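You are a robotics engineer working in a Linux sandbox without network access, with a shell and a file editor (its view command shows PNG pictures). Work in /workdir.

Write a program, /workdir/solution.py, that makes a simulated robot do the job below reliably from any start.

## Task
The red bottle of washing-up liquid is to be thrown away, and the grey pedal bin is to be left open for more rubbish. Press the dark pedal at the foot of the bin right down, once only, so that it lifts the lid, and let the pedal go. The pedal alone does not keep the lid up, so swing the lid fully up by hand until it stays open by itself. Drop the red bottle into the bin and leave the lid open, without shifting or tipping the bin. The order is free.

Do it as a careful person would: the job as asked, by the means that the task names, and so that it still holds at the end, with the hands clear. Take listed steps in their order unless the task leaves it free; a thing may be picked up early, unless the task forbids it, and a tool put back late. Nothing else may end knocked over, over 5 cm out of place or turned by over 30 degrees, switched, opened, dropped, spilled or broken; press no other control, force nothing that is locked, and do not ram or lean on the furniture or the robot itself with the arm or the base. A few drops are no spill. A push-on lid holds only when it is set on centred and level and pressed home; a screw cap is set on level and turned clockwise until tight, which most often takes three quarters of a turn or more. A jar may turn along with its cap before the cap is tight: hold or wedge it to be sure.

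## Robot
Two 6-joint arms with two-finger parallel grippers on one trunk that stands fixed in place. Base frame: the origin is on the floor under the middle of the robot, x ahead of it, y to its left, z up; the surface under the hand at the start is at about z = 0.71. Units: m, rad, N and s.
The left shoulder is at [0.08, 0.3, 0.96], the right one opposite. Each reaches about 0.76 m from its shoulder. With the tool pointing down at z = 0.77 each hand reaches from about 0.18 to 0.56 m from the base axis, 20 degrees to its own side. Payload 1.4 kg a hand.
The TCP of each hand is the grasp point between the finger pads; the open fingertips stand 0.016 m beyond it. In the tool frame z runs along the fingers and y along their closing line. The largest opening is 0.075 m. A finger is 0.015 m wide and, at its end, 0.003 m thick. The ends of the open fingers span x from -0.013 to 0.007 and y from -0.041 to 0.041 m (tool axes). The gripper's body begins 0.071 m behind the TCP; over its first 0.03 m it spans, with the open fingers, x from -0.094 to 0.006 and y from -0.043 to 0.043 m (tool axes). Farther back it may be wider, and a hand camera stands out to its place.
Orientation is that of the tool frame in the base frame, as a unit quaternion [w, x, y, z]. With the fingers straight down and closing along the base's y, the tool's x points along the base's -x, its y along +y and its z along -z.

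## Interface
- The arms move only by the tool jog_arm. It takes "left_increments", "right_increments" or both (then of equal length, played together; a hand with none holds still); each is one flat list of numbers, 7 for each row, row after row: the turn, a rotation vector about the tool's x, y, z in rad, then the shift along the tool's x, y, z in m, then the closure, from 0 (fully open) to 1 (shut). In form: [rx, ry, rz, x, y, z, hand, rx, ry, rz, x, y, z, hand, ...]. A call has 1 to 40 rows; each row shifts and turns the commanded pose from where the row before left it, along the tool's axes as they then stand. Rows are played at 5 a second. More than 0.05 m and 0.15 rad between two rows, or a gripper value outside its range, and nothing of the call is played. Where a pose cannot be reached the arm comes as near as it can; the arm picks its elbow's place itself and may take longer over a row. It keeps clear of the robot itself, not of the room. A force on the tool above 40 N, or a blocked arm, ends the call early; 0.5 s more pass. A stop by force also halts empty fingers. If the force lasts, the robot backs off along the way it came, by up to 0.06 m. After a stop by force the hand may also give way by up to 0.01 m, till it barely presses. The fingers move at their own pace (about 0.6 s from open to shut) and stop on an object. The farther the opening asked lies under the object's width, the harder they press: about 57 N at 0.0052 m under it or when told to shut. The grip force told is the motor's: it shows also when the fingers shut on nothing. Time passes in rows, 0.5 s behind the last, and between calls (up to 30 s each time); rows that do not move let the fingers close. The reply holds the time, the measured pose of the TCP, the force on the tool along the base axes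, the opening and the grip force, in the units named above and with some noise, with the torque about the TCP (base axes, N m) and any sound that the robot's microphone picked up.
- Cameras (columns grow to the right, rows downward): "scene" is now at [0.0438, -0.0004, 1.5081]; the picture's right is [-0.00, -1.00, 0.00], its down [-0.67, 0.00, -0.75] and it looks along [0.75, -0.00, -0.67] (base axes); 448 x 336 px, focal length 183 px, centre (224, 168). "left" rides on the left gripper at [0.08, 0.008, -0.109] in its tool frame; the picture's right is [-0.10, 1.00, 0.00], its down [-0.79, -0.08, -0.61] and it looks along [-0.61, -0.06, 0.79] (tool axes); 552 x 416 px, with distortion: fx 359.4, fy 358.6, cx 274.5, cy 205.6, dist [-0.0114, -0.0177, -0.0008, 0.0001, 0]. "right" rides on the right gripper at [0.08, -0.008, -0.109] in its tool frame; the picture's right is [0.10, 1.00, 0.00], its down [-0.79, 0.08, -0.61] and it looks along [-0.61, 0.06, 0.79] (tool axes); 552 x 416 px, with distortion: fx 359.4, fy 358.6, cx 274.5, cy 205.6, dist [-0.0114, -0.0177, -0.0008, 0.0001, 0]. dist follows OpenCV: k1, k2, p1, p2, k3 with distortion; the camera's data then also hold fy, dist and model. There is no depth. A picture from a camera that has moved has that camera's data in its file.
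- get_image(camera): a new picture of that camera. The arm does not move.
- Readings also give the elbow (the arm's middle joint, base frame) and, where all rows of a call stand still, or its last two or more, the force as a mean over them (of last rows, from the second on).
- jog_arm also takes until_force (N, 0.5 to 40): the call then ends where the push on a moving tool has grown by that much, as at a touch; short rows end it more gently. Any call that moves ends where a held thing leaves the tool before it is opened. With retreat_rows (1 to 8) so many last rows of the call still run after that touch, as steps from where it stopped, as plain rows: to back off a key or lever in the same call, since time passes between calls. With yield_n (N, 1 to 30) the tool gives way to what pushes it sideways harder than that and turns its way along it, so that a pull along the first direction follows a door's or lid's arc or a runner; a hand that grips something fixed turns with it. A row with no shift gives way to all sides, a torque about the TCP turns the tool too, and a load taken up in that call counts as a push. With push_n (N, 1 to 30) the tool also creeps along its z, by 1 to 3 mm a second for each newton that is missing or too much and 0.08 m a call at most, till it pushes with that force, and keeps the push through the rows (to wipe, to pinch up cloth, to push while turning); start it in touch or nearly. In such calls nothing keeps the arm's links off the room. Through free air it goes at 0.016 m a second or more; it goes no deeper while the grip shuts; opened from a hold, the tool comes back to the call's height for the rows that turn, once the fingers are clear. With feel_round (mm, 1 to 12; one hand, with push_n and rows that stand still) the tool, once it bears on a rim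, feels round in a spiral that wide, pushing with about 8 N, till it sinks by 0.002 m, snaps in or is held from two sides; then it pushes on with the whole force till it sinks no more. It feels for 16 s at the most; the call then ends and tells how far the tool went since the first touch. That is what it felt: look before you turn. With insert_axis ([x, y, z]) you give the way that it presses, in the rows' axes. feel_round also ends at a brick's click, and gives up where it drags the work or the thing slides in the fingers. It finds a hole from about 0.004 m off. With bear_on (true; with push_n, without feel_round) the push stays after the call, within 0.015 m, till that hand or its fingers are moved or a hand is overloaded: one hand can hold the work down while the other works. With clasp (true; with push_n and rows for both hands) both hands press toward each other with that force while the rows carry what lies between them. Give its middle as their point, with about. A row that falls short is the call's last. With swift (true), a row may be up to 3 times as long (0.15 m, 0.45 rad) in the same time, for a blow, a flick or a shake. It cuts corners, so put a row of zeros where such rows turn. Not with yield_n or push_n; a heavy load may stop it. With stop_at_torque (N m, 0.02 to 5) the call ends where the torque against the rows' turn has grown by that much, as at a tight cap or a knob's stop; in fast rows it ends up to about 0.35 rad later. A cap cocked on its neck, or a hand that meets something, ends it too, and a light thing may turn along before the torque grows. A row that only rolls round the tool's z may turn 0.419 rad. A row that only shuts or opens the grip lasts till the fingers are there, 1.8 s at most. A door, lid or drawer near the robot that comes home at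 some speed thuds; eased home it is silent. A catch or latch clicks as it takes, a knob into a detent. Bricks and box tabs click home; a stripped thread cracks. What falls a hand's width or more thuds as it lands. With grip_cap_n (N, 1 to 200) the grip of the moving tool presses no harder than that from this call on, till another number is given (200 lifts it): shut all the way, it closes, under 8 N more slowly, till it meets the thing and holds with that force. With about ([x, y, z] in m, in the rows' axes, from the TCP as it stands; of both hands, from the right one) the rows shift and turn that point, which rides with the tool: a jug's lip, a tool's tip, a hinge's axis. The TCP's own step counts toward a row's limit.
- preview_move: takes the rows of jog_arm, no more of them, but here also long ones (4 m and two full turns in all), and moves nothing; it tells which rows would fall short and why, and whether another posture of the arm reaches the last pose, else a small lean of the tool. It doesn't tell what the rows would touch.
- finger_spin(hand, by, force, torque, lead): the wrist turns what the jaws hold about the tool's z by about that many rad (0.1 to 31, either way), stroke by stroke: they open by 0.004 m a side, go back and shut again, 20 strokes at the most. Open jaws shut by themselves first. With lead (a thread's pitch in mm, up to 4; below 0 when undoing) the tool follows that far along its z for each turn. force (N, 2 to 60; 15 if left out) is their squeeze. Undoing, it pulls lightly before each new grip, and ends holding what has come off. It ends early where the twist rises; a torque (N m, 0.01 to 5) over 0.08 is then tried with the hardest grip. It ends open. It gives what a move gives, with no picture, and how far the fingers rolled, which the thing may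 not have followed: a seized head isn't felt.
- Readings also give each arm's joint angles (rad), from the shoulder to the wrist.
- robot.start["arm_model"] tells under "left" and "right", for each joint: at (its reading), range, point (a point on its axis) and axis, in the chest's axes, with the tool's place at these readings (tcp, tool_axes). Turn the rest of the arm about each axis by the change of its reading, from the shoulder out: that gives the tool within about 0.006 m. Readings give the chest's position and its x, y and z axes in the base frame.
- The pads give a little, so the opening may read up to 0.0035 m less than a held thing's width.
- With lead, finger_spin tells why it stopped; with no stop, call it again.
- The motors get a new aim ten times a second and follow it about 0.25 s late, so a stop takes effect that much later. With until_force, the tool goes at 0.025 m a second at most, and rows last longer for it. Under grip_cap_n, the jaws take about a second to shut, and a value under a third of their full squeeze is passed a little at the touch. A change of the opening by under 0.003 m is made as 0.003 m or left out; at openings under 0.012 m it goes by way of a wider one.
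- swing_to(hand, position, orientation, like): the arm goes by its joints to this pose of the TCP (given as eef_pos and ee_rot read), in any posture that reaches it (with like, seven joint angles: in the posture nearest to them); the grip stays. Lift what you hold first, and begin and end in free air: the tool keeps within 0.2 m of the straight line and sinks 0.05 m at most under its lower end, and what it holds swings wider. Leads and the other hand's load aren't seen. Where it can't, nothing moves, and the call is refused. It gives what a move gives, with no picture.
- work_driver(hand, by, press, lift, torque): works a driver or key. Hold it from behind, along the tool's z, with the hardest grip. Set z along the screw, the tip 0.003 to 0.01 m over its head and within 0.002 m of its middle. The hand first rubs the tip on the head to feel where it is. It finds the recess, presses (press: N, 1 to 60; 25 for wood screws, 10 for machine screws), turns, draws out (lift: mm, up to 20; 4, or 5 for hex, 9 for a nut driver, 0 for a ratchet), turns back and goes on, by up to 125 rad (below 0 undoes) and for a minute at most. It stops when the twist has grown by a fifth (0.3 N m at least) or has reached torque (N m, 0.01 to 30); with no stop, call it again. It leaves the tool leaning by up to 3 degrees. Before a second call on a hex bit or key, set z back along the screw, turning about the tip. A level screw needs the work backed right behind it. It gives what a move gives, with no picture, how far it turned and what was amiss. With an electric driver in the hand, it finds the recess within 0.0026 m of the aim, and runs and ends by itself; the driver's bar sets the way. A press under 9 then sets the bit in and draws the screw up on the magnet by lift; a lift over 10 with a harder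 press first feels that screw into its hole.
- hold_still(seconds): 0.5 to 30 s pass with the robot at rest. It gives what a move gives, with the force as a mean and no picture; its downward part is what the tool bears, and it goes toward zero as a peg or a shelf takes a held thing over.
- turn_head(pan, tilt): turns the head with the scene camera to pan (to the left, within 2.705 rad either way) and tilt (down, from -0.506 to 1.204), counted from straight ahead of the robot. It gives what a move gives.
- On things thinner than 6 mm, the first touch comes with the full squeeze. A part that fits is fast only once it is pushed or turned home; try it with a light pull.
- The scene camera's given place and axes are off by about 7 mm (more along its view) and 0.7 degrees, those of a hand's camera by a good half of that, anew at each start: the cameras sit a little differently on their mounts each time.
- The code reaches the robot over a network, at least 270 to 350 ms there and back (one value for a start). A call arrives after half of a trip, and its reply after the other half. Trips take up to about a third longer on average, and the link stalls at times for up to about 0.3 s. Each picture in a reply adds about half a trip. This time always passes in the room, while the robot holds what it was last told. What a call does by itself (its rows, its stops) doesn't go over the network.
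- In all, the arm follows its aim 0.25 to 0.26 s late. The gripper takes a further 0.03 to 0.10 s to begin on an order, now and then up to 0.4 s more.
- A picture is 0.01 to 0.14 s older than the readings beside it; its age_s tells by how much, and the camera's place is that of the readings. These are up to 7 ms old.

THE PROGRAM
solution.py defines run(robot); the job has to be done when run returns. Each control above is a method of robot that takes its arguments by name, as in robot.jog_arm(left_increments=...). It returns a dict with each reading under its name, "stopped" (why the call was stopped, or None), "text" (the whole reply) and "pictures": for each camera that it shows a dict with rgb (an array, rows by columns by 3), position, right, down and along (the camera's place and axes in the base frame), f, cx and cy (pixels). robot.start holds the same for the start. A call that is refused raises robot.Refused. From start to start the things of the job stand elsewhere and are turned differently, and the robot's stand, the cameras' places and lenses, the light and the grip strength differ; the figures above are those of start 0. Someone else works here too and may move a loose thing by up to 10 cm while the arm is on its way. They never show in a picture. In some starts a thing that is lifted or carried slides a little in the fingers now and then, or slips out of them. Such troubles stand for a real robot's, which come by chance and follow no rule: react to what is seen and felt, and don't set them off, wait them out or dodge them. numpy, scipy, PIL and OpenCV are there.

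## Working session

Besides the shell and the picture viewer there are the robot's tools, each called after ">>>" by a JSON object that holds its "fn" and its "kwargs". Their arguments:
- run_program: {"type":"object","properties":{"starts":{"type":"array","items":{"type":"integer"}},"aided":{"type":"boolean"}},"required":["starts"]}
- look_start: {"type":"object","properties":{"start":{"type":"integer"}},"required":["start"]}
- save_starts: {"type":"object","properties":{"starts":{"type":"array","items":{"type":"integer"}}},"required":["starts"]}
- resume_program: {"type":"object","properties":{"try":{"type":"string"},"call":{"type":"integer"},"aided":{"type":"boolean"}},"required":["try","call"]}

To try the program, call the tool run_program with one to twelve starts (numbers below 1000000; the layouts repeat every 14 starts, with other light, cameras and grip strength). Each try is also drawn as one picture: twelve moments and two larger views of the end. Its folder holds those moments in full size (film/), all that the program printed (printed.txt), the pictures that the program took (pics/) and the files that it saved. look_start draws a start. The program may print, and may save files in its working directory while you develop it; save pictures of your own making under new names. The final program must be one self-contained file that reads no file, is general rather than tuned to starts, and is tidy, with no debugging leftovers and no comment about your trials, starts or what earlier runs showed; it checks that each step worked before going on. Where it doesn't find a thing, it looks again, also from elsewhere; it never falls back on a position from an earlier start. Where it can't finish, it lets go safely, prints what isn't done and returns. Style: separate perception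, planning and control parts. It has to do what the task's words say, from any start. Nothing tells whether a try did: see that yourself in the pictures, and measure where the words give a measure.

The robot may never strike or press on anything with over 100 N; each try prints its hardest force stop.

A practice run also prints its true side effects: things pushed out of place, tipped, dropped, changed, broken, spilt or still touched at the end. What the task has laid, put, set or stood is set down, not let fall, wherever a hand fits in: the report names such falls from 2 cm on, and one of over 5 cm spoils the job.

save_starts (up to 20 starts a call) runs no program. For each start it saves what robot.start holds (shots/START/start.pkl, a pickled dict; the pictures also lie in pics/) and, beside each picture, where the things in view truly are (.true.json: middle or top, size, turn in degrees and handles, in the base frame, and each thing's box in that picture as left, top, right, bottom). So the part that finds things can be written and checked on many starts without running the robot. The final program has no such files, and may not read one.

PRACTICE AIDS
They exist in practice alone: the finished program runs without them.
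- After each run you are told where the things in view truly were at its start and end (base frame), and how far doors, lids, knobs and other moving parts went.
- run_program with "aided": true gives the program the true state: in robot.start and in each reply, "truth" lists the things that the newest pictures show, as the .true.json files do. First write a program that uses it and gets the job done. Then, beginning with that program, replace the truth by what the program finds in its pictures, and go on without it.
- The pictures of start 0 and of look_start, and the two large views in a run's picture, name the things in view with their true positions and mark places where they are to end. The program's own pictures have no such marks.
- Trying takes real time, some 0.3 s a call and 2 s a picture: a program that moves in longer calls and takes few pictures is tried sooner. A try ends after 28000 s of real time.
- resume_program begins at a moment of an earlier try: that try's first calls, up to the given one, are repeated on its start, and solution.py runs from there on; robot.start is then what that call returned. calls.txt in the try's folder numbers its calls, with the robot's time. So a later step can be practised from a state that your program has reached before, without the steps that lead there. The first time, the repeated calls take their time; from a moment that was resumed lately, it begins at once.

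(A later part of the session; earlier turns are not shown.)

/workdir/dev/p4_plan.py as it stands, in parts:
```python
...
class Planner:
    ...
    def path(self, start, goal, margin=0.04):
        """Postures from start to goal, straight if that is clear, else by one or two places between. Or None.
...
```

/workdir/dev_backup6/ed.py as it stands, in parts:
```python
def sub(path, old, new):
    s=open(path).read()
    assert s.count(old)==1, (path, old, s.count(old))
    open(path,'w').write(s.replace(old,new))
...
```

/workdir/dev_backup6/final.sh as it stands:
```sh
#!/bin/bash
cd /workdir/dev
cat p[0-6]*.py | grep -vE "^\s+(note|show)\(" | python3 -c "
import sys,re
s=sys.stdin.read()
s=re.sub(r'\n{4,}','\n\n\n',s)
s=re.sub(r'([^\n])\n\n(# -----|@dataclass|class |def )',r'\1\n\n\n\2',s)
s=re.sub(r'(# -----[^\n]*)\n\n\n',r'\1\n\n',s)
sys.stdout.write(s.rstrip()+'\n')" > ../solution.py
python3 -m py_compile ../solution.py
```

```bash
cd /workdir && sed -n 1000,1460p solution.py
```

```text
    def tip(self):
        position, tool = self.pose
        return position + tool @ FINGERTIP

    @property
    def miss(self):
        """The way from where the hand is to where it is to be."""
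        return self.model.pose(self.goal)[0] - self.pose[0]

    @property
    def opening(self):
        return self.reading[f"{self.side}_width"]

    @property
    def holding(self):
        return self.closure == SHUT and 0.008 < self.opening < FULL_OPENING - 0.002

    def look(self):
        (read_position, read_tool), (position, tool) = self.read_pose, self.pose
        wrist = read_position + read_tool @ self.WRIST
        error = np.append(position + tool @ self.WRIST - wrist, rotation_vector(tool @ read_tool.T))
        return View(self.robot.get_image(camera=self.side)["pictures"][self.side], error, wrist)

    def correct(self, error):
        """Take in the hand's error, as found in its last view."""
        before, tool = self.posture, self.read_pose[1]
        self.twist = rotation_matrix(error[3:] @ tool)
        self.offset = error[:3] @ tool + self.WRIST - self.twist @ self.WRIST
        self.goal = self.goal + self.posture - before

    def take_in(self, reading):
        self.reading = reading
        self.sounds += reading.get("heard") or ""

    def play(self, rows):
        flat = [float(value) for row in rows for value in (*row, self.closure)]
        self.take_in(self.robot.jog_arm(**{f"{self.side}_increments": flat}))
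        reason = self.reading["stopped"]
        if reason:
            self.wait(1.0)
            self.start_afresh(self.load if self.holding else 0.0)
            raise Unfinished(f"the {self.side} arm was stopped: {reason}")

    def wait(self, seconds):
        self.take_in(self.robot.hold_still(seconds=seconds))

    def grip(self, closure):
        self.closure = closure
        self.play(np.zeros((1, 6)))

    def lead(self, positions, tools, pace):
        """Lead the aim through these poses, easing in and out."""
        positions = np.vstack([self.aim[0], positions])
        turns = Rotation.from_matrix(np.concatenate([[self.aim[1]], tools]))
        costs = np.maximum(length(np.diff(positions, axis=0)) / self.ROW_SHIFT,
                           (turns[:-1].inv() * turns[1:]).magnitude() / self.ROW_TURN) / pace
        marks = np.concatenate([[0.0], np.cumsum(costs + 1e-6)])
        rows_in_all = np.pi / 2 * marks[-1]
        calls = int(np.ceil(rows_in_all / self.MOST_ROWS))
        count = max(int(np.ceil(rows_in_all / calls)), 2)
        eased = (1 - np.cos(np.pi * np.arange(1, count + 1) / count)) / 2
        for call in range(calls):
            at = np.minimum((call + eased) / calls, 1.0) * marks[-1]
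            places = np.column_stack([np.interp(at, marks, column) for column in positions.T])
            rows = []
            for place, tool in zip(places, Slerp(marks, turns)(at).as_matrix()):
                position, axes = self.aim
                rows.append([*rotation_vector(axes.T @ tool), *((place - position) @ axes)])
                self.aim = place, tool
            self.play(rows)
            if "out of reach" in self.reading["text"]:
                self.check_arrived()
                self.start_afresh(self.load)
                return

    def check_arrived(self):
        if length(self.miss) > self.MOST_MISS:
            self.start_afresh(self.load)
            raise Unfinished(f"the {self.side} hand did not get to its place")

    def follow(self, postures, pace=1.0, load=None):
        """Lead the goal through these postures, while the load changes evenly to a new one."""
        loads = np.linspace(self.load, self.load if load is None else load, len(postures) + 1)[1:]
        self.goal, self.load = postures[-1], loads[-1]
        self.lead(*self.aim_for(postures, loads[:, None]), pace)

    def move(self, position, tool=None, pace=1.0, load=None):
        """Lead the goal along a straight line."""
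        start, axes = self.model.pose(self.goal)
        turn = np.zeros(3) if tool is None else rotation_vector(axes.T @ tool)
        shares = np.linspace(0.05, 1.0, 20)[:, None]
        postures, spare = self.model.posture(start + shares * (position - start), axes @ rotation_matrix(shares * turn))
        if spare[-1] < 0 or spare.min() < -0.1:
            raise Unfinished(f"the {self.side} arm does not reach so far")
        self.follow(postures, pace, load)

    def shift(self, step, pace=1.0, load=None):
        self.move(self.model.pose(self.goal)[0] + step, pace=pace, load=load)

    def learn(self):
        """In free air: from the next move on, make up for what the hand now lags behind its aim."""
        position, tool = self.plain_aim(self.posture, self.load)
        lag = np.append(self.aim[0] - position, rotation_vector(self.aim[1] @ tool.T))
        self.trim = np.clip(lag, -self.MOST_TRIM, self.MOST_TRIM)

    def forget(self):
        """Drop the trim, which holds only near where it was learnt."""
        self.trim = np.zeros(6)

    def settle(self, within, tries=4):
        """In free air: bring the hand close to its goal."""
        for _ in range(tries):
            if length(self.miss) < within:
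                break
            self.learn()
            self.follow(self.goal[None], pace=0.3)
        self.check_arrived()


class Job:
    """The steps of the job, each with its check, and what is known of the things."""
    TRIES, BOTTLE_TRIES = 4, 14
    MOST_PRESS = 32.0
    BOTTLE_WEIGHT = 6.2
    BEFORE_LID = LID_BY_PEDAL - rad(17)             # where the pushing hand waits, as an angle of the lid

    def __init__(self, robot):
        self.head = Head(robot)
        self.arms = Arm(robot, "left"), Arm(robot, "right")
        self.bin = self.bottle = None
        self.pressed = self.thrown_away = False

    @property
    def lid_open(self):
        return self.bin is not None and self.bin.lid > LID_OPEN - rad(6)

    @property
    def undone(self):
        steps = {"the pedal is not pressed": self.pressed, "the lid is not fully open": self.lid_open,
                 "the bottle is not known to be in the bin": self.thrown_away}
        return [step for step, done in steps.items() if not done]

    def do(self):
        for arm in self.arms:
            arm.closure = SHUT
            arm.move(*rest_pose(arm.model))
        self.survey()
        pusher, presser = self.arms_nearest(self.bin.point(HINGE))

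        self.press_pedal(presser)
        self.pressed = True

        # The hand on the pedal also steadies the bin while the lid is pushed to its stop.
        self.swing_lid(pusher)
        self.withdraw(pusher)
        self.release_pedal(presser)
        self.withdraw(presser)
        self.check_lid_open()

        self.throw_away()
        self.thrown_away = True
        self.check_lid_open()

    def stand_down(self):
        """Take both hands off whatever they touch, as far as that can be done."""
        for arm in sorted(self.arms, key=lambda arm: arm.load):
            try:
                if arm.load > 0:
                    self.release_pedal(arm)
                if self.bin is not None and not arm.holding:
                    self.withdraw(arm)
            except Unfinished as trouble:
                print(f"The {arm.side} arm stays where it is: {trouble}.")

    # Getting about

    def arms_nearest(self, point):
        return sorted(self.arms, key=lambda arm: length(point - arm.model.base))

    def planner(self, arm, hanging=None):
        other, = (each for each in self.arms if each is not arm)
        room = Room(self.bin, self.bottle, other.model.balls(other.posture, other.opening))
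        return Planner(arm.model, room, arm.opening, hanging)

    def travel(self, arm, position, tool, hanging=None):
        goal, spare = arm.model.posture(position, tool)
        path = self.planner(arm, hanging).path(arm.goal, goal) if spare > 0 else None
        if path is None:
            raise Unfinished(f"there is no clear way for the {arm.side} arm")
        arm.forget()
        arm.follow(path[1:], pace=1.0 if hanging is None else 0.6)

    def back_off(self, arm):
        arm.forget()
        arm.move(plan_retreat(self.planner(arm), *arm.pose), pace=0.4, load=0.0)

    def withdraw(self, arm):
        self.bottle = find_bottle(self.head.look(), self.bin) or self.bottle
        self.travel(arm, *rest_pose(arm.model))
        arm.correct(np.zeros(6))
        arm.restate_aim()

    # Looking

    def survey(self):
        found = self.head.search(find_bin, 0.0, 0.0)
        if found is None:
            raise Unfinished("the bin is not to be seen")
        self.bin, self.head.error = found
        self.bottle = self.search_bottle()

    def bin_has_moved(self):
        """Whether the bin now stands elsewhere; if so, its new place is taken in."""
        bin_ = self.head.search(find_bin_again, self.bin)
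        if bin_ is None:
            raise Unfinished("the bin is not to be seen")
        moved = np.hypot(bin_.x - self.bin.x, bin_.y - self.bin.y) > 0.008
        if moved:
            self.bin = bin_
        return moved

    def search_bottle(self):
        """The bottle on the desk, as the head sees it or else one of the hands. Or None."""
        bottle = self.head.search(find_bottle, self.bin)
        for arm in self.arms:
            bottle = bottle or find_bottle(arm.look(), self.bin)
        return bottle

    def measure_lid(self):
        angle = self.head.search(find_lid, self.bin)
        if angle is None:
            raise Unfinished("the lid is not to be seen")
        self.bin = replace(self.bin, lid=angle)
        return angle

    def check_lid_open(self):
        self.measure_lid()
        if not self.lid_open:
            raise Unfinished("the lid does not stay open")

    # The pedal and the lid

    def press_pedal(self, arm):
        """Press the pedal right down and keep it there. Once it has clicked, it is not tried again."""
        for _ in range(self.TRIES):
            arm.sounds = ""
            try:
                self.bear_down(arm, self.aim_at_pedal(arm))
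                return
            except Unfinished as trouble:
                if "click" in arm.sounds or self.bin.lid > rad(30):
                    raise
                print(f"Beginning anew at the pedal: {trouble}.")
            self.back_off(arm)
            self.withdraw(arm)
            self.survey()
        raise Unfinished("the pedal could not be pressed")

    def aim_at_pedal(self, arm):
        """Bring the shut fingertips just over the pedal. Gives the hand's place at the touch."""
        tool, merit = plan_press(self.planner(arm))
        if merit < LEAST_MERIT:
            raise Unfinished("there is no room for the hand at the pedal")
        touch = self.bin.point(PRESS_POINT) - tool @ FINGERTIP

        # The first sighting only brings the whole pedal into view for the second.
        sightings = 0
        for aside, back in ((0.015, 0.12), (0.015, 0.1), (0.04, 0.14), (-0.01, 0.14), (0.015, 0.11)):
            self.travel(arm, touch + tool @ (aside, 0.0, -back), tool)
            error = find_pedal(arm.look(), self.bin)
            if error is not None:
                arm.correct(error)
                sightings += 1
            if sightings == 2:
                break
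        else:
            raise Unfinished("the pedal is not where it was seen")
        if self.bin_has_moved():
            raise Unfinished("the bin is not where it was seen")

        for rise in (0.05, 0.035, 0.02):
            arm.move(touch + rise * UP, tool, pace=0.3)
            arm.learn()
        return touch

    def bear_down(self, arm, touch):
        """Follow the pedal down in short steps, pressing harder only where it stalls, till it has lifted the lid."""
        load, stalls = 0.0, 0
        while load < self.MOST_PRESS:
            height = arm.pose[0][2]
            arm.move(np.append(touch[:2], height - 0.004), pace=0.15, load=load)
            stalled = height - arm.pose[0][2] < 0.002
            load, stalls = load + 1.5 * stalled, (stalls + 1) * stalled
            if stalls == 3:
                stalls = 0
                if self.measure_lid() > LID_BY_PEDAL - rad(4):
                    return
                if self.bin.lid < rad(5) and height < touch[2] - 0.8 * PEDAL_TRAVEL:
                    raise Unfinished("the fingers are not on the pedal")
        raise Unfinished("the pedal does not go down")

    def swing_lid(self, arm):
        """Push the lid up from below, each time only by what it is seen to lack, so as not to tip the bin."""
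        spot, tool, merit = plan_push(self.planner(arm))
        if merit < LEAST_MERIT:
            raise Unfinished("there is no room for the hand under the lid")

        def at(angle):
            return replace(self.bin, lid=angle).lid_point(spot) - tool @ FINGERTIP

        self.travel(arm, at(self.BEFORE_LID), tool)
        reach = LID_OPEN - rad(11)
        for _ in range(self.TRIES + 2):
            before = self.bin.lid
            arm.move(at(reach - rad(8)), pace=0.4)
            arm.move(at(reach), pace=0.15)
            arm.move(at(self.BEFORE_LID), pace=0.3)
            lack = LID_OPEN - self.measure_lid()
            at_its_stop = lack < rad(5) and self.bin.lid < before + rad(0.5)
            if lack < rad(2) or at_its_stop:
                return
            reach += min(lack - rad(1), rad(13))
        raise Unfinished("the lid does not swing up")

    def release_pedal(self, arm):
        """Let the pedal go briskly, so that it springs all the way back."""
        arm.forget()
        arm.shift(0.08 * UP, load=0.0)
        if arm.tip[2] < PEDAL_MIDDLE[2] + 0.01:
            raise Unfinished("the hand did not come off the pedal")

    # The bottle

    def throw_away(self):
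        """Carry the bottle into the bin. Where it is moved or lost on the way, find it and begin anew."""
        tried_at = []
        for _ in range(self.BOTTLE_TRIES):
            self.bottle = self.search_bottle()
            if self.bottle is None:
                raise Unfinished("the bottle is not to be seen")
            # Where the bottle is found at the same place again, allow more for the cameras, then try another way.
            repeats = sum(length(self.bottle.collar - place) < 0.015 for place in tried_at)
            tried_at.append(self.bottle.collar)
            arm, grip = self.choose_grip(passing_over=repeats // 2)
            in_bin = False
            try:
                self.grip_bottle(arm, grip, leeway=0.045 if repeats else 0.025)
                if grip.move is not None:
                    self.move_fallen_bottle(arm, grip)
                if self.bottle.upright:
                    self.carry_bottle(arm)
                    in_bin = True
            except Unfinished as trouble:
                if arm.holding and arm.pose[0][2] > DESK_Z + 0.25:
                    raise
                print(f"Trouble with the bottle: {trouble}.")
            landed = self.let_go(arm)
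            if not in_bin:
                self.back_off(arm)
            self.withdraw(arm)
            if in_bin and landed and find_bottle(self.head.look(), self.bin) is None:
                return
        raise Unfinished("the bottle could not be brought into the bin")

    def choose_grip(self, passing_over):
        """An arm that can do the next thing with the bottle, and its grip. The best choices come first."""
        plans = (plan_lift,) if self.bottle.upright else (plan_raise, plan_drag)
        tried = ((arm, plan(replace(self.planner(arm), opening=FULL_OPENING)))
                 for plan, arm in product(plans, self.arms_nearest(self.bottle.collar)))
        choices = list(islice(((arm, grip) for arm, grip in tried if grip), passing_over + 1))
        if not choices:
            raise Unfinished("no hand has room to take the bottle to the bin")
        return choices[passing_over % len(choices)]

    def grip_bottle(self, arm, grip, leeway):
        """Shut the fingers on the bottle. The hand's camera, which has to agree with the head's, guides them."""
        seen, hold, tool = self.bottle, grip.hold, grip.tool
        arm.grip(OPEN)
        self.travel(arm, grip_place(seen, hold, tool) + tool @ (0.015, 0.0, -STAND_OFF), tool)
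        for back in hold.stages:
            found = find_bottle_near(arm.look(), seen)
            if found is None or length(found[0].collar - seen.collar) > leeway:
                raise Unfinished("it is not where it was seen")
            self.bottle, error = found
            arm.correct(error)
            arm.learn()
            arm.move(grip_place(self.bottle, hold, tool) - back * tool[:, 2], tool, pace=0.4)
        arm.settle(0.004, tries=3)
        arm.grip(SHUT)
        if not hold.widths[0] < arm.opening < hold.widths[1]:
            raise Unfinished("the fingers did not shut on it where they should")

    def move_fallen_bottle(self, arm, grip):
        """Drag it or stand it up, with a part of its weight left on the desk."""
        arm.shift(np.zeros(3), pace=0.3, load=-0.5 * self.BOTTLE_WEIGHT)
        arm.forget()
        poses = grip.move.hand_poses(self.bottle, grip.hold, grip.tool, 20)
        arm.follow(arm.model.posture(*poses)[0], pace=0.3)
        self.bottle = grip.move.of(self.bottle)

    def carry_bottle(self, arm):
        """Take the gripped bottle into the bin. If that fails while the hand still holds it, set it down again."""
        bottle, (place, tool) = self.bottle, arm.model.pose(arm.goal)
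        try:
            arm.shift(np.zeros(3), pace=0.3, load=-self.BOTTLE_WEIGHT)
            arm.move(place + LIFT, pace=0.2)
            self.check_holding(arm)
            self.bottle = None
            self.bring_into_bin(arm, place)
        except Unfinished:
            if arm.holding:
                self.bottle = None
                self.travel(arm, place + LIFT, tool, CARRIED)
                arm.settle(0.006)
                arm.move(place, pace=0.2)
                arm.shift(np.zeros(3), pace=0.2, load=0.0)
                self.bottle = bottle
            raise

    def check_holding(self, arm):
        if not arm.holding:
            raise Unfinished("it slipped out of the fingers")

    def bring_into_bin(self, arm, source):
        for _ in range(self.TRIES):
            poses = plan_drop(self.planner(arm), source)
            if poses is None:
                raise Unfinished(f"the {arm.side} arm does not reach over the bin")
            beside, over, inside = poses
            self.travel(arm, *beside, CARRIED)
            if not self.bin_has_moved():
                break
        else:
            raise Unfinished("the bin does not stay in its place")
        for pose in (over, inside):
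            arm.settle(0.012, tries=2)
            self.check_holding(arm)
            arm.move(*pose, pace=0.45)
        arm.settle(0.015, tries=2)
        self.check_holding(arm)

    def let_go(self, arm):
        """Open the hand. Tells whether something was then heard to land."""
        arm.sounds = ""
        arm.grip(OPEN)
        arm.wait(1.0)
        arm.stay(load=0.0)
        return "thud" in arm.sounds


def run(robot):
    job = Job(robot)
    try:
        job.do()
    except (Unfinished, robot.Refused) as trouble:
        job.stand_down()
        print(f"Not done: {', '.join(job.undone) or 'the last check'}. The reason: {trouble}.")
    else:
        print("The bottle is in the bin and the lid stands open.")
```

```bash
cd /workdir && cat > dev/unused.py <<'E'
import ast,re,collections
s=open('solution.py').read()
t=ast.parse(s)
defs=set()
for n in ast.walk(t):
    if isinstance(n,(ast.FunctionDef,ast.ClassDef)): defs.add(n.name)
    elif isinstance(n,ast.Name) and isinstance(n.ctx,ast.Store): defs.add(n.id)
    elif isinstance(n,ast.Attribute) and isinstance(n.ctx,ast.Store): defs.add(n.attr)
    elif isinstance(n,ast.alias): defs.add((n.asname or n.name))
uses=collections.Counter()
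for n in ast.walk(t):
    if isinstance(n,ast.Name) and isinstance(n.ctx,ast.Load): uses[n.id]+=1
    elif isinstance(n,ast.Attribute) and isinstance(n.ctx,ast.Load): uses[n.attr]+=1
print(sorted(d for d in defs if not uses[d]))
for f in ast.walk(t):
    if isinstance(f,ast.FunctionDef):
        st={n.id for n in ast.walk(f) if isinstance(n,ast.Name) and isinstance(n.ctx,ast.Store)}|{a.arg for a in f.args.args}
        ld={n.id for n in ast.walk(f) if isinstance(n,ast.Name) and isinstance(n.ctx,ast.Load)}
        u=st-ld-{'_','self','cls'}
        if u: print(f.name,u)
E
python3 dev/unused.py; grep -n "LEAST_MERIT = " -B3 -A3 dev/p*.py; grep -n "FULL_OPENING = " -B4 -A3 dev/p*.py; cat dev/ed.py
```

```text
['_', '__init__', 'run']
dev/p4_plan.py-122-        return None
dev/p4_plan.py-123-
dev/p4_plan.py-124-
dev/p4_plan.py:125:LEAST_MERIT = 0.012
dev/p4_plan.py-126-
dev/p4_plan.py-127-
dev/p4_plan.py-128-def route_postures(routes, steps):
dev/p3_arm.py-1-# ---------------------------------------------------------------- planning
dev/p3_arm.py-2-
dev/p3_arm.py-3-LEVEL_TOOL = np.array([[0.0, 0.0, 1.0], [0.0, 1.0, 0.0], [-1.0, 0.0, 0.0]])
dev/p3_arm.py-4-FINGERTIP = np.array([0.0, 0.0, 0.016])             # in the tool's axes
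dev/p3_arm.py:5:FULL_OPENING = 0.075
dev/p3_arm.py-6-
dev/p3_arm.py-7-
dev/p3_arm.py-8-def tool_axes(heading, pitch, roll=0.0):
def sub(path, old, new):
    s=open(path).read()
    assert s.count(old)==1, (path, old, s.count(old))
    open(path,'w').write(s.replace(old,new))
def between(path, a, b, new):
    s=open(path).read(); i=s.index(a); j=s.index(b,i) if b else len(s)
    open(path,'w').write(s[:i]+new+s[j:])
```

```bash
cd /workdir && python3 - <<'E'
import sys; sys.path.insert(0,'dev')
from ed import *
sub('dev/p4_plan.py','LEAST_MERIT = 0.012\n\n\n','')
sub('dev/p3_arm.py','FULL_OPENING = 0.075\n','FULL_OPENING = 0.075\nLEAST_MERIT = 0.012                                 # the least room that a planned pose must have\n')
E
bash dev/final.sh && awk 'length>120' solution.py; grep -n "LEAST_MERIT =" solution.py; grep -n "note(\|show(\|truth\|open(" solution.py; cp solution.py keep/solution_v2.py; cp -r dev dev_backup7; md5sum solution.py
```

```text
426:LEAST_MERIT = 0.012                                 # the least room that a planned pose must have
1131:    def lid_open(self):
1155:        self.check_lid_open()
1159:        self.check_lid_open()
1233:    def check_lid_open(self):
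d108d1501c25a2489cc3177644a3b934  solution.py
```

>>> {"fn": "run_program", "kwargs": {"starts": [112,113,114,115,116,117,118,119,120,121,122,123]}}

```text
start 112: the program ran to its end; ended at 159 s after 77 calls; force stops 0; side effects: none; picture: runs/034_start112/film.png
truly, at the start (base frame, m): pedal middle [0.4, -0.1, 0.749], turned to -0.0 degrees (shut 0.0, open 6.0); pedal bin lid middle [0.549, -0.1, 1.073], turned to -0.0 degrees (shut 0.0, open 94.0); washing-up liquid middle [0.522, 0.168, 0.822], turned 20.0 degrees; pedal bin middle [0.55, -0.1, 0.882], turned -90.0 degrees; black tin lid middle [0.558, -0.385, 0.727], turned -90.0 degrees; black polish tin middle [0.558, -0.385, 0.719], turned -90.0 degrees; nail brush middle [0.56, -0.495, 0.727], turned -102.0 degrees; right desk drawer middle [0.411, -0.49, 0.615], slid to 0.0 (shut 0.0, open 0.26); sticker middle [0.712, -0.23, 0.71], turned -80.0 degrees; sponge middle [0.558, -0.615, 0.726]; left desk drawer middle [0.411, 0.01, 0.615], slid to 0.0 (shut 0.0, open 0.26); right trainer middle [0.762, 0.139, 0.758], turned -29.0 degrees
truly, at the end (base frame, m): pedal middle [0.4, -0.1, 0.749], turned to -0.0 degrees (shut 0.0, open 6.0); pedal bin lid middle [0.698, -0.1, 1.184], turned to 94.0 degrees (shut 0.0, open 94.0); washing-up liquid middle [0.552, -0.097, 0.759], turned 85.0 degrees; pedal bin middle [0.55, -0.1, 0.882], turned -90.0 degrees; black tin lid middle [0.558, -0.385, 0.727], turned -90.0 degrees; black polish tin middle [0.558, -0.385, 0.719], turned -90.0 degrees; nail brush middle [0.56, -0.495, 0.727], turned -102.0 degrees; right desk drawer middle [0.411, -0.49, 0.615], slid to 0.0 (shut 0.0, open 0.26)
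truly, parts that move: pedal turns from 0 (shut) to 6 (open) degrees: -0 at the start, -0 to 6.5 on the way, -0 at the end; pedal bin lid turns from 0 (shut) to 94 (open) degrees: -0 at the start, -0 to 94 on the way, 94 at the end; right desk drawer slides from 0 (shut) to 260 (open) mm: 0 at the start, 0 to 0 on the way, 0 at the end; left desk drawer slides from 0 (shut) to 260 (open) mm: 0 at the start, 0 to 0 on the way, 0 at the end
The bottle is in the bin and the lid stands open.

start 113: the program ran to its end; ended at 159 s after 77 calls; force stops 0; side effects: none; picture: runs/034_start113/film.png
truly, at the start (base frame, m): pedal middle [0.4, -0.1, 0.749], turned to -0.0 degrees (shut 0.0, open 6.0); pedal bin lid middle [0.549, -0.1, 1.073], turned to -0.0 degrees (shut 0.0, open 94.0); washing-up liquid middle [0.461, 0.228, 0.822], turned -97.0 degrees; pedal bin middle [0.55, -0.1, 0.882], turned -90.0 degrees; black tin lid middle [0.558, -0.385, 0.727], turned -90.0 degrees; black polish tin middle [0.558, -0.385, 0.719], turned -90.0 degrees; nail brush middle [0.56, -0.495, 0.727], turned -102.0 degrees; right desk drawer middle [0.411, -0.49, 0.615], slid to 0.0 (shut 0.0, open 0.26); sticker middle [0.712, -0.23, 0.71], turned -80.0 degrees; sponge middle [0.558, -0.615, 0.726]; left desk drawer middle [0.411, 0.01, 0.615], slid to 0.0 (shut 0.0, open 0.26); right trainer middle [0.762, 0.139, 0.758], turned -29.0 degrees
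truly, at the end (base frame, m): pedal middle [0.4, -0.1, 0.749], turned to -0.0 degrees (shut 0.0, open 6.0); pedal bin lid middle [0.698, -0.1, 1.184], turned to 94.0 degrees (shut 0.0, open 94.0); washing-up liquid middle [0.553, -0.102, 0.759], turned -63.0 degrees; pedal bin middle [0.55, -0.1, 0.882], turned -90.0 degrees; black tin lid middle [0.558, -0.385, 0.727], turned -90.0 degrees; black polish tin middle [0.558, -0.385, 0.719], turned -90.0 degrees; nail brush middle [0.56, -0.495, 0.727], turned -102.0 degrees; right desk drawer middle [0.411, -0.49, 0.615], slid to 0.0 (shut 0.0, open 0.26)
truly, parts that move: pedal turns from 0 (shut) to 6 (open) degrees: -0 at the start, -0 to 6.5 on the way, -0 at the end; pedal bin lid turns from 0 (shut) to 94 (open) degrees: -0 at the start, -0 to 94 on the way, 94 at the end; right desk drawer slides from 0 (shut) to 260 (open) mm: 0 at the start, 0 to 0 on the way, 0 at the end; left desk drawer slides from 0 (shut) to 260 (open) mm: 0 at the start, 0 to 0 on the way, 0 at the end
The bottle is in the bin and the lid stands open.

start 114: the program ran to its end; ended at 257 s after 123 calls; force stops 0; side effects: none; picture: runs/034_start114/film.png
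truly, at the start (base frame, m): pedal middle [0.35, -0.15, 0.749], turned to -0.0 degrees (shut 0.0, open 6.0); pedal bin lid middle [0.499, -0.15, 1.073], turned to -0.0 degrees (shut 0.0, open 94.0); washing-up liquid middle [0.436, 0.067, 0.822], turned 112.0 degrees; pedal bin middle [0.5, -0.15, 0.882], turned -90.0 degrees; nail brush middle [0.51, -0.545, 0.727], turned -102.0 degrees; right desk drawer middle [0.361, -0.54, 0.615], slid to 0.0 (shut 0.0, open 0.26); left desk drawer middle [0.361, -0.04, 0.615], slid to 0.0 (shut 0.0, open 0.26); sticker middle [0.662, -0.28, 0.71], turned -80.0 degrees; right trainer middle [0.712, 0.089, 0.758], turned -29.0 degrees; sponge middle [0.508, -0.665, 0.726]
truly, at the end (base frame, m): pedal middle [0.35, -0.15, 0.749], turned to -0.0 degrees (shut 0.0, open 6.0); pedal bin lid middle [0.648, -0.15, 1.184], turned to 94.0 degrees (shut 0.0, open 94.0); washing-up liquid middle [0.452, -0.143, 0.847], turned 101.0 degrees; pedal bin middle [0.5, -0.15, 0.882], turned -90.0 degrees; black tin lid middle [0.508, -0.435, 0.727], turned -90.0 degrees; black polish tin middle [0.508, -0.435, 0.719], turned -90.0 degrees; nail brush middle [0.51, -0.545, 0.727], turned -102.0 degrees; right desk drawer middle [0.361, -0.54, 0.615], slid to 0.0 (shut 0.0, open 0.26)
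truly, parts that move: pedal turns from 0 (shut) to 6 (open) degrees: -0 at the start, -0 to 6.5 on the way, -0 at the end; pedal bin lid turns from 0 (shut) to 94 (open) degrees: -0 at the start, -0 to 94 on the way, 94 at the end; right desk drawer slides from 0 (shut) to 260 (open) mm: 0 at the start, 0 to 0 on the way, 0 at the end; left desk drawer slides from 0 (shut) to 260 (open) mm: 0 at the start, 0 to 0 on the way, 0 at the end
Trouble with the bottle: the left arm was stopped: stopped in row 9 (left hand): the held thing left the tool; the commanded pose is now the measured one.
Trouble with the bottle: the left arm was stopped: stopped in row 6 (left hand): the held thing left the tool; the commanded pose is now the measured one.
The bottle is in the bin and the lid stands open.

start 115: the program ran to its end; ended at 161 s after 77 calls; force stops 0; side effects: none; picture: runs/034_start115/film.png
truly, at the start (base frame, m): pedal middle [0.495, 0.0, 0.749], turned to -0.0 degrees (shut 0.0, open 6.0); pedal bin lid middle [0.6, -0.105, 1.073], turned to -0.0 degrees (shut 0.0, open 94.0); washing-up liquid middle [0.754, 0.206, 0.822], turned -151.0 degrees; pedal bin middle [0.601, -0.106, 0.882], turned -135.0 degrees; black tin lid middle [0.405, -0.313, 0.727], turned -135.0 degrees; black polish tin middle [0.405, -0.313, 0.719], turned -135.0 degrees; nail brush middle [0.329, -0.392, 0.727], turned -147.0 degrees; sponge middle [0.243, -0.476, 0.726]; sticker middle [0.624, -0.313, 0.71], turned -125.0 degrees; right desk drawer middle [0.227, -0.284, 0.615], slid to 0.0 (shut 0.0, open 0.26); yellow toothbrush middle [0.737, -0.262, 0.718], turned -25.0 degrees; left desk drawer middle [0.581, 0.07, 0.615], slid to 0.0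 (shut 0.0, open 0.26); bar of soap middle [0.151, -0.575, 0.734], turned -135.0 degrees; soap dish middle [0.151, -0.575, 0.722], turned -135.0 degrees
truly, at the end (base frame, m): pedal middle [0.495, 0.0, 0.749], turned to -0.0 degrees (shut 0.0, open 6.0); pedal bin lid middle [0.706, -0.211, 1.184], turned to 94.0 degrees (shut 0.0, open 94.0); washing-up liquid middle [0.572, -0.045, 0.846], turned -164.0 degrees; pedal bin middle [0.601, -0.106, 0.882], turned -135.0 degrees; nail brush middle [0.329, -0.392, 0.727], turned -147.0 degrees; black tin lid middle [0.405, -0.313, 0.727], turned -135.0 degrees; sponge middle [0.243, -0.476, 0.726]; black polish tin middle [0.405, -0.313, 0.719], turned -135.0 degrees; bar of soap middle [0.151, -0.575, 0.734], turned -135.0 degrees; right desk drawer middle [0.227, -0.284, 0.615], slid to 0.0 (shut 0.0, open 0.26); soap dish middle [0.151, -0.575, 0.722], turned -135.0 degrees; sticker middle [0.624, -0.313, 0.71], turned -125.0 degrees
truly, parts that move: pedal turns from 0 (shut) to 6 (open) degrees: -0 at the start, -0 to 6.5 on the way, -0 at the end; pedal bin lid turns from 0 (shut) to 94 (open) degrees: -0 at the start, -0 to 94 on the way, 94 at the end; right desk drawer slides from 0 (shut) to 260 (open) mm: 0 at the start, 0 to 0 on the way, 0 at the end; left desk drawer slides from 0 (shut) to 260 (open) mm: 0 at the start, 0 to 0 on the way, 0 at the end
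The bottle is in the bin and the lid stands open.

start 116: the program ran to its end; ended at 162 s after 78 calls; force stops 0; side effects: none; picture: runs/034_start116/film.png
truly, at the start (base frame, m): pedal middle [0.4, -0.1, 0.749], turned to -0.0 degrees (shut 0.0, open 6.0); pedal bin lid middle [0.549, -0.1, 1.073], turned to -0.0 degrees (shut 0.0, open 94.0); washing-up liquid middle [0.466, 0.152, 0.822], turned -112.0 degrees; pedal bin middle [0.55, -0.1, 0.882], turned -90.0 degrees; black tin lid middle [0.558, -0.385, 0.727], turned -90.0 degrees; black polish tin middle [0.558, -0.385, 0.719], turned -90.0 degrees; nail brush middle [0.56, -0.495, 0.727], turned -102.0 degrees; right desk drawer middle [0.411, -0.49, 0.615], slid to 0.0 (shut 0.0, open 0.26); sticker middle [0.712, -0.23, 0.71], turned -80.0 degrees; sponge middle [0.558, -0.615, 0.726]; left desk drawer middle [0.411, 0.01, 0.615], slid to 0.0 (shut 0.0, open 0.26); right trainer middle [0.762, 0.139, 0.758], turned -29.0 degrees; yellow toothbrush middle [0.757, -0.114, 0.718], turned 20.0 degrees
truly, at the end (base frame, m): pedal middle [0.4, -0.1, 0.749], turned to -0.0 degrees (shut 0.0, open 6.0); pedal bin lid middle [0.698, -0.1, 1.184], turned to 94.0 degrees (shut 0.0, open 94.0); washing-up liquid middle [0.606, -0.112, 0.844], turned -99.0 degrees; pedal bin middle [0.55, -0.1, 0.882], turned -90.0 degrees; black tin lid middle [0.558, -0.385, 0.727], turned -90.0 degrees; black polish tin middle [0.558, -0.385, 0.719], turned -90.0 degrees; nail brush middle [0.56, -0.495, 0.727], turned -102.0 degrees; right desk drawer middle [0.411, -0.49, 0.615], slid to 0.0 (shut 0.0, open 0.26)
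truly, parts that move: pedal turns from 0 (shut) to 6 (open) degrees: -0 at the start, -0 to 6.5 on the way, -0 at the end; pedal bin lid turns from 0 (shut) to 94 (open) degrees: -0 at the start, -0 to 94 on the way, 94 at the end; right desk drawer slides from 0 (shut) to 260 (open) mm: 0 at the start, 0 to 0 on the way, 0 at the end; left desk drawer slides from 0 (shut) to 260 (open) mm: 0 at the start, 0 to 0 on the way, 0 at the end
The bottle is in the bin and the lid stands open.

start 117: the program ran to its end; ended at 160 s after 76 calls; force stops 0; side effects: none; picture: runs/034_start117/film.png
truly, at the start (base frame, m): pedal middle [0.4, -0.1, 0.749], turned to -0.0 degrees (shut 0.0, open 6.0); pedal bin lid middle [0.549, -0.1, 1.073], turned to -0.0 degrees (shut 0.0, open 94.0); washing-up liquid middle [0.516, 0.098, 0.822], turned 163.0 degrees; pedal bin middle [0.55, -0.1, 0.882], turned -90.0 degrees; black tin lid middle [0.558, -0.385, 0.727], turned -90.0 degrees; black polish tin middle [0.558, -0.385, 0.719], turned -90.0 degrees; nail brush middle [0.56, -0.495, 0.727], turned -102.0 degrees; right desk drawer middle [0.411, -0.49, 0.615], slid to 0.0 (shut 0.0, open 0.26); sticker middle [0.712, -0.23, 0.71], turned -80.0 degrees; sponge middle [0.558, -0.615, 0.726]; left desk drawer middle [0.411, 0.01, 0.615], slid to 0.0 (shut 0.0, open 0.26); right trainer middle [0.762, 0.139, 0.758], turned -29.0 degrees; yellow toothbrush middle [0.757, -0.114, 0.718], turned 20.0 degrees
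truly, at the end (base frame, m): pedal middle [0.4, -0.1, 0.749], turned to -0.0 degrees (shut 0.0, open 6.0); pedal bin lid middle [0.698, -0.1, 1.184], turned to 94.0 degrees (shut 0.0, open 94.0); washing-up liquid middle [0.604, -0.119, 0.849], turned 155.0 degrees; pedal bin middle [0.55, -0.1, 0.882], turned -90.0 degrees; black tin lid middle [0.558, -0.385, 0.727], turned -90.0 degrees; black polish tin middle [0.558, -0.385, 0.719], turned -90.0 degrees; nail brush middle [0.56, -0.495, 0.727], turned -102.0 degrees; right desk drawer middle [0.411, -0.49, 0.615], slid to 0.0 (shut 0.0, open 0.26)
truly, parts that move: pedal turns from 0 (shut) to 6 (open) degrees: -0 at the start, -0 to 6.5 on the way, -0 at the end; pedal bin lid turns from 0 (shut) to 94 (open) degrees: -0 at the start, -0 to 94 on the way, 94 at the end; right desk drawer slides from 0 (shut) to 260 (open) mm: 0 at the start, 0 to 0 on the way, 0 at the end; left desk drawer slides from 0 (shut) to 260 (open) mm: 0 at the start, 0 to 0 on the way, 0 at the end
The bottle is in the bin and the lid stands open.

start 118: the program ran to its end; ended at 166 s after 78 calls; force stops 0; side effects: none; picture: runs/034_start118/film.png
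truly, at the start (base frame, m): pedal middle [0.495, -0.071, 0.749], turned to -0.0 degrees (shut 0.0, open 6.0); pedal bin lid middle [0.6, -0.176, 1.073], turned to -0.0 degrees (shut 0.0, open 94.0); washing-up liquid middle [0.7, 0.02, 0.822], turned 104.0 degrees; pedal bin middle [0.601, -0.177, 0.882], turned -135.0 degrees; black tin lid middle [0.405, -0.384, 0.727], turned -135.0 degrees; black polish tin middle [0.405, -0.384, 0.719], turned -135.0 degrees; nail brush middle [0.329, -0.463, 0.727], turned -147.0 degrees; right desk drawer middle [0.227, -0.355, 0.615], slid to 0.0 (shut 0.0, open 0.26); sponge middle [0.243, -0.547, 0.726]; sticker middle [0.624, -0.383, 0.71], turned -125.0 degrees; bar of soap middle [0.151, -0.646, 0.734], turned -135.0 degrees; soap dish middle [0.151, -0.646, 0.722], turned -135.0 degrees; left desk drawer middle [0.581, -0.001, 0.615], slid to 0.0 (shut 0.0, open 0.26)
truly, at the end (base frame, m): pedal middle [0.495, -0.071, 0.749], turned to -0.0 degrees (shut 0.0, open 6.0); pedal bin lid middle [0.705, -0.281, 1.184], turned to 94.0 degrees (shut 0.0, open 94.0); washing-up liquid middle [0.528, -0.174, 0.847], turned 121.0 degrees; pedal bin middle [0.601, -0.177, 0.882], turned -135.0 degrees; nail brush middle [0.329, -0.463, 0.727], turned -147.0 degrees; black tin lid middle [0.405, -0.384, 0.727], turned -135.0 degrees; black polish tin middle [0.405, -0.384, 0.719], turned -135.0 degrees; sponge middle [0.243, -0.547, 0.726]; right desk drawer middle [0.227, -0.355, 0.615], slid to 0.0 (shut 0.0, open 0.26); bar of soap middle [0.151, -0.646, 0.734], turned -135.0 degrees; soap dish middle [0.151, -0.646, 0.722], turned -135.0 degrees; sticker middle [0.624, -0.383, 0.71], turned -125.0 degrees
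truly, parts that move: pedal turns from 0 (shut) to 6 (open) degrees: -0 at the start, -0 to 6.5 on the way, -0 at the end; pedal bin lid turns from 0 (shut) to 94 (open) degrees: -0 at the start, -0 to 94 on the way, 94 at the end; right desk drawer slides from 0 (shut) to 260 (open) mm: 0 at the start, 0 to 0 on the way, 0 at the end; left desk drawer slides from 0 (shut) to 260 (open) mm: 0 at the start, 0 to 0 on the way, 0 at the end
The bottle is in the bin and the lid stands open.

start 119: the program ran to its end; ended at 204 s after 100 calls; force stops 0; side effects: none; picture: runs/034_start119/film.png
truly, at the start (base frame, m): pedal middle [0.4, -0.1, 0.749], turned to -0.0 degrees (shut 0.0, open 6.0); pedal bin lid middle [0.549, -0.1, 1.073], turned to -0.0 degrees (shut 0.0, open 94.0); washing-up liquid middle [0.513, 0.164, 0.822], turned -24.0 degrees; pedal bin middle [0.55, -0.1, 0.882], turned -90.0 degrees; black tin lid middle [0.558, -0.385, 0.727], turned -90.0 degrees; black polish tin middle [0.558, -0.385, 0.719], turned -90.0 degrees; nail brush middle [0.56, -0.495, 0.727], turned -102.0 degrees; right desk drawer middle [0.411, -0.49, 0.615], slid to 0.0 (shut 0.0, open 0.26); sticker middle [0.712, -0.23, 0.71], turned -80.0 degrees; sponge middle [0.558, -0.615, 0.726]; left desk drawer middle [0.411, 0.01, 0.615], slid to 0.0 (shut 0.0, open 0.26); right trainer middle [0.762, 0.139, 0.758], turned -29.0 degrees; yellow toothbrush middle [0.757, -0.114, 0.718], turned 20.0 degrees
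truly, at the end (base frame, m): pedal middle [0.4, -0.1, 0.749], turned to -0.0 degrees (shut 0.0, open 6.0); pedal bin lid middle [0.697, -0.1, 1.184], turned to 94.0 degrees (shut 0.0, open 94.0); washing-up liquid middle [0.507, -0.09, 0.847], turned -59.0 degrees; pedal bin middle [0.55, -0.1, 0.882], turned -90.0 degrees; black tin lid middle [0.558, -0.385, 0.727], turned -90.0 degrees; black polish tin middle [0.558, -0.385, 0.719], turned -90.0 degrees; nail brush middle [0.56, -0.495, 0.727], turned -102.0 degrees; right desk drawer middle [0.411, -0.49, 0.615], slid to 0.0 (shut 0.0, open 0.26)
truly, parts that move: pedal turns from 0 (shut) to 6 (open) degrees: -0 at the start, -0 to 6.5 on the way, -0 at the end; pedal bin lid turns from 0 (shut) to 94 (open) degrees: -0 at the start, -0 to 94 on the way, 94 at the end; right desk drawer slides from 0 (shut) to 260 (open) mm: 0 at the start, 0 to 0 on the way, 0 at the end; left desk drawer slides from 0 (shut) to 260 (open) mm: 0 at the start, 0 to 0 on the way, 0 at the end
Trouble with the bottle: the left arm was stopped: stopped in row 8 (left hand): the held thing left the tool; the commanded pose is now the measured one.
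The bottle is in the bin and the lid stands open.

start 120: the program ran to its end; ended at 166 s after 79 calls; force stops 0; side effects: none; picture: runs/034_start120/film.png
truly, at the start (base frame, m): pedal middle [0.4, -0.1, 0.749], turned to -0.0 degrees (shut 0.0, open 6.0); pedal bin lid middle [0.549, -0.1, 1.073], turned to -0.0 degrees (shut 0.0, open 94.0); washing-up liquid middle [0.526, 0.187, 0.822], turned 154.0 degrees; pedal bin middle [0.55, -0.1, 0.882], turned -90.0 degrees; black tin lid middle [0.558, -0.385, 0.727], turned -90.0 degrees; black polish tin middle [0.558, -0.385, 0.719], turned -90.0 degrees; nail brush middle [0.56, -0.495, 0.727], turned -102.0 degrees; right desk drawer middle [0.411, -0.49, 0.615], slid to 0.0 (shut 0.0, open 0.26); sticker middle [0.712, -0.23, 0.71], turned -80.0 degrees; sponge middle [0.558, -0.615, 0.726]; left desk drawer middle [0.411, 0.01, 0.615], slid to 0.0 (shut 0.0, open 0.26); right trainer middle [0.762, 0.139, 0.758], turned -29.0 degrees; yellow toothbrush middle [0.757, -0.114, 0.718], turned 20.0 degrees
truly, at the end (base frame, m): pedal middle [0.4, -0.1, 0.749], turned to -0.0 degrees (shut 0.0, open 6.0); pedal bin lid middle [0.698, -0.1, 1.184], turned to 94.0 degrees (shut 0.0, open 94.0); washing-up liquid middle [0.594, -0.144, 0.85], turned 127.0 degrees; pedal bin middle [0.55, -0.1, 0.882], turned -90.0 degrees; black tin lid middle [0.558, -0.385, 0.727], turned -90.0 degrees; black polish tin middle [0.558, -0.385, 0.719], turned -90.0 degrees; nail brush middle [0.56, -0.495, 0.727], turned -102.0 degrees; right desk drawer middle [0.411, -0.49, 0.615], slid to 0.0 (shut 0.0, open 0.26)
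truly, parts that move: pedal turns from 0 (shut) to 6 (open) degrees: -0 at the start, -0 to 6.5 on the way, -0 at the end; pedal bin lid turns from 0 (shut) to 94 (open) degrees: -0 at the start, -0 to 94 on the way, 94 at the end; right desk drawer slides from 0 (shut) to 260 (open) mm: 0 at the start, 0 to 0 on the way, 0 at the end; left desk drawer slides from 0 (shut) to 260 (open) mm: 0 at the start, 0 to 0 on the way, 0 at the end
The bottle is in the bin and the lid stands open.

start 121: the program ran to its end; ended at 157 s after 76 calls; force stops 0; side effects: none; picture: runs/034_start121/film.png
truly, at the start (base frame, m): pedal middle [0.4, -0.1, 0.749], turned to -0.0 degrees (shut 0.0, open 6.0); pedal bin lid middle [0.549, -0.1, 1.073], turned to -0.0 degrees (shut 0.0, open 94.0); washing-up liquid middle [0.436, 0.21, 0.822], turned 50.0 degrees; pedal bin middle [0.55, -0.1, 0.882], turned -90.0 degrees; black tin lid middle [0.558, -0.385, 0.727], turned -90.0 degrees; black polish tin middle [0.558, -0.385, 0.719], turned -90.0 degrees; nail brush middle [0.56, -0.495, 0.727], turned -102.0 degrees; right desk drawer middle [0.411, -0.49, 0.615], slid to 0.0 (shut 0.0, open 0.26); sticker middle [0.712, -0.23, 0.71], turned -80.0 degrees; sponge middle [0.558, -0.615, 0.726]; left desk drawer middle [0.411, 0.01, 0.615], slid to 0.0 (shut 0.0, open 0.26); right trainer middle [0.762, 0.139, 0.758], turned -29.0 degrees; yellow toothbrush middle [0.757, -0.114, 0.718], turned 20.0 degrees
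truly, at the end (base frame, m): pedal middle [0.4, -0.1, 0.749], turned to -0.0 degrees (shut 0.0, open 6.0); pedal bin lid middle [0.698, -0.1, 1.184], turned to 94.0 degrees (shut 0.0, open 94.0); washing-up liquid middle [0.596, -0.137, 0.844], turned 63.0 degrees; pedal bin middle [0.55, -0.1, 0.882], turned -90.0 degrees; black tin lid middle [0.558, -0.385, 0.727], turned -90.0 degrees; black polish tin middle [0.558, -0.385, 0.719], turned -90.0 degrees; nail brush middle [0.56, -0.495, 0.727], turned -102.0 degrees; right desk drawer middle [0.411, -0.49, 0.615], slid to 0.0 (shut 0.0, open 0.26)
truly, parts that move: pedal turns from 0 (shut) to 6 (open) degrees: -0 at the start, -0 to 6.5 on the way, -0 at the end; pedal bin lid turns from 0 (shut) to 94 (open) degrees: -0 at the start, -0 to 94 on the way, 94 at the end; right desk drawer slides from 0 (shut) to 260 (open) mm: 0 at the start, 0 to 0 on the way, 0 at the end; left desk drawer slides from 0 (shut) to 260 (open) mm: 0 at the start, 0 to 0 on the way, 0 at the end
The bottle is in the bin and the lid stands open.

start 122: the program ran to its end; ended at 155 s after 76 calls; force stops 0; side effects: none; picture: runs/034_start122/film.png
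truly, at the start (base frame, m): pedal middle [0.4, -0.1, 0.749], turned to -0.0 degrees (shut 0.0, open 6.0); pedal bin lid middle [0.549, -0.1, 1.073], turned to -0.0 degrees (shut 0.0, open 94.0); washing-up liquid middle [0.466, 0.211, 0.822], turned 59.0 degrees; pedal bin middle [0.55, -0.1, 0.882], turned -90.0 degrees; black tin lid middle [0.558, -0.385, 0.727], turned -90.0 degrees; black polish tin middle [0.558, -0.385, 0.719], turned -90.0 degrees; nail brush middle [0.56, -0.495, 0.727], turned -102.0 degrees; right desk drawer middle [0.411, -0.49, 0.615], slid to 0.0 (shut 0.0, open 0.26); sticker middle [0.712, -0.23, 0.71], turned -80.0 degrees; sponge middle [0.558, -0.615, 0.726]; left desk drawer middle [0.411, 0.01, 0.615], slid to 0.0 (shut 0.0, open 0.26); right trainer middle [0.762, 0.139, 0.758], turned -29.0 degrees; yellow toothbrush middle [0.757, -0.114, 0.718], turned 20.0 degrees
truly, at the end (base frame, m): pedal middle [0.4, -0.1, 0.749], turned to -0.0 degrees (shut 0.0, open 6.0); pedal bin lid middle [0.698, -0.1, 1.184], turned to 94.0 degrees (shut 0.0, open 94.0); washing-up liquid middle [0.585, -0.051, 0.849], turned 35.0 degrees; pedal bin middle [0.55, -0.1, 0.882], turned -90.0 degrees; black tin lid middle [0.558, -0.385, 0.727], turned -90.0 degrees; black polish tin middle [0.558, -0.385, 0.719], turned -90.0 degrees; nail brush middle [0.56, -0.495, 0.727], turned -102.0 degrees; right desk drawer middle [0.411, -0.49, 0.615], slid to 0.0 (shut 0.0, open 0.26)
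truly, parts that move: pedal turns from 0 (shut) to 6 (open) degrees: -0 at the start, -0 to 6.5 on the way, -0 at the end; pedal bin lid turns from 0 (shut) to 94 (open) degrees: -0 at the start, -0 to 94 on the way, 94 at the end; right desk drawer slides from 0 (shut) to 260 (open) mm: 0 at the start, 0 to 0 on the way, 0 at the end; left desk drawer slides from 0 (shut) to 260 (open) mm: 0 at the start, 0 to 0 on the way, 0 at the end
The bottle is in the bin and the lid stands open.

start 123: the program ran to its end; ended at 170 s after 80 calls; force stops 0; side effects: none; picture: runs/034_start123/film.png
truly, at the start (base frame, m): pedal middle [0.392, -0.071, 0.749], turned to -0.0 degrees (shut 0.0, open 6.0); pedal bin lid middle [0.539, -0.095, 1.073], turned to -0.0 degrees (shut 0.0, open 94.0); washing-up liquid middle [0.512, 0.191, 0.822], turned -26.0 degrees; pedal bin middle [0.54, -0.095, 0.882], turned -99.0 degrees; black tin lid middle [0.608, -0.335, 0.727], turned -90.0 degrees; black polish tin middle [0.608, -0.335, 0.719], turned -90.0 degrees; nail brush middle [0.61, -0.445, 0.727], turned -102.0 degrees; right desk drawer middle [0.461, -0.44, 0.615], slid to 0.0 (shut 0.0, open 0.26); left desk drawer middle [0.461, 0.06, 0.615], slid to 0.0 (shut 0.0, open 0.26); sponge middle [0.608, -0.565, 0.726]; sticker middle [0.762, -0.18, 0.71], turned -80.0 degrees; right trainer middle [0.812, 0.189, 0.758], turned -29.0 degrees
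truly, at the end (base frame, m): pedal middle [0.392, -0.071, 0.749], turned to -0.0 degrees (shut 0.0, open 6.0); pedal bin lid middle [0.686, -0.119, 1.184], turned to 94.0 degrees (shut 0.0, open 94.0); washing-up liquid middle [0.543, -0.095, 0.759], turned -145.0 degrees; pedal bin middle [0.54, -0.095, 0.882], turned -99.0 degrees; black tin lid middle [0.608, -0.335, 0.727], turned -90.0 degrees; right desk drawer middle [0.461, -0.44, 0.615], slid to 0.0 (shut 0.0, open 0.26); black polish tin middle [0.608, -0.335, 0.719], turned -90.0 degrees; nail brush middle [0.61, -0.445, 0.727], turned -102.0 degrees
truly, parts that move: pedal turns from 0 (shut) to 6 (open) degrees: -0 at the start, -0 to 6.5 on the way, -0 at the end; pedal bin lid turns from 0 (shut) to 94 (open) degrees: -0 at the start, -0 to 94 on the way, 94 at the end; right desk drawer slides from 0 (shut) to 260 (open) mm: 0 at the start, 0 to 0 on the way, 0 at the end; left desk drawer slides from 0 (shut) to 260 (open) mm: 0 at the start, 0 to 0 on the way, 0 at the end
The bottle is in the bin and the lid stands open.
```

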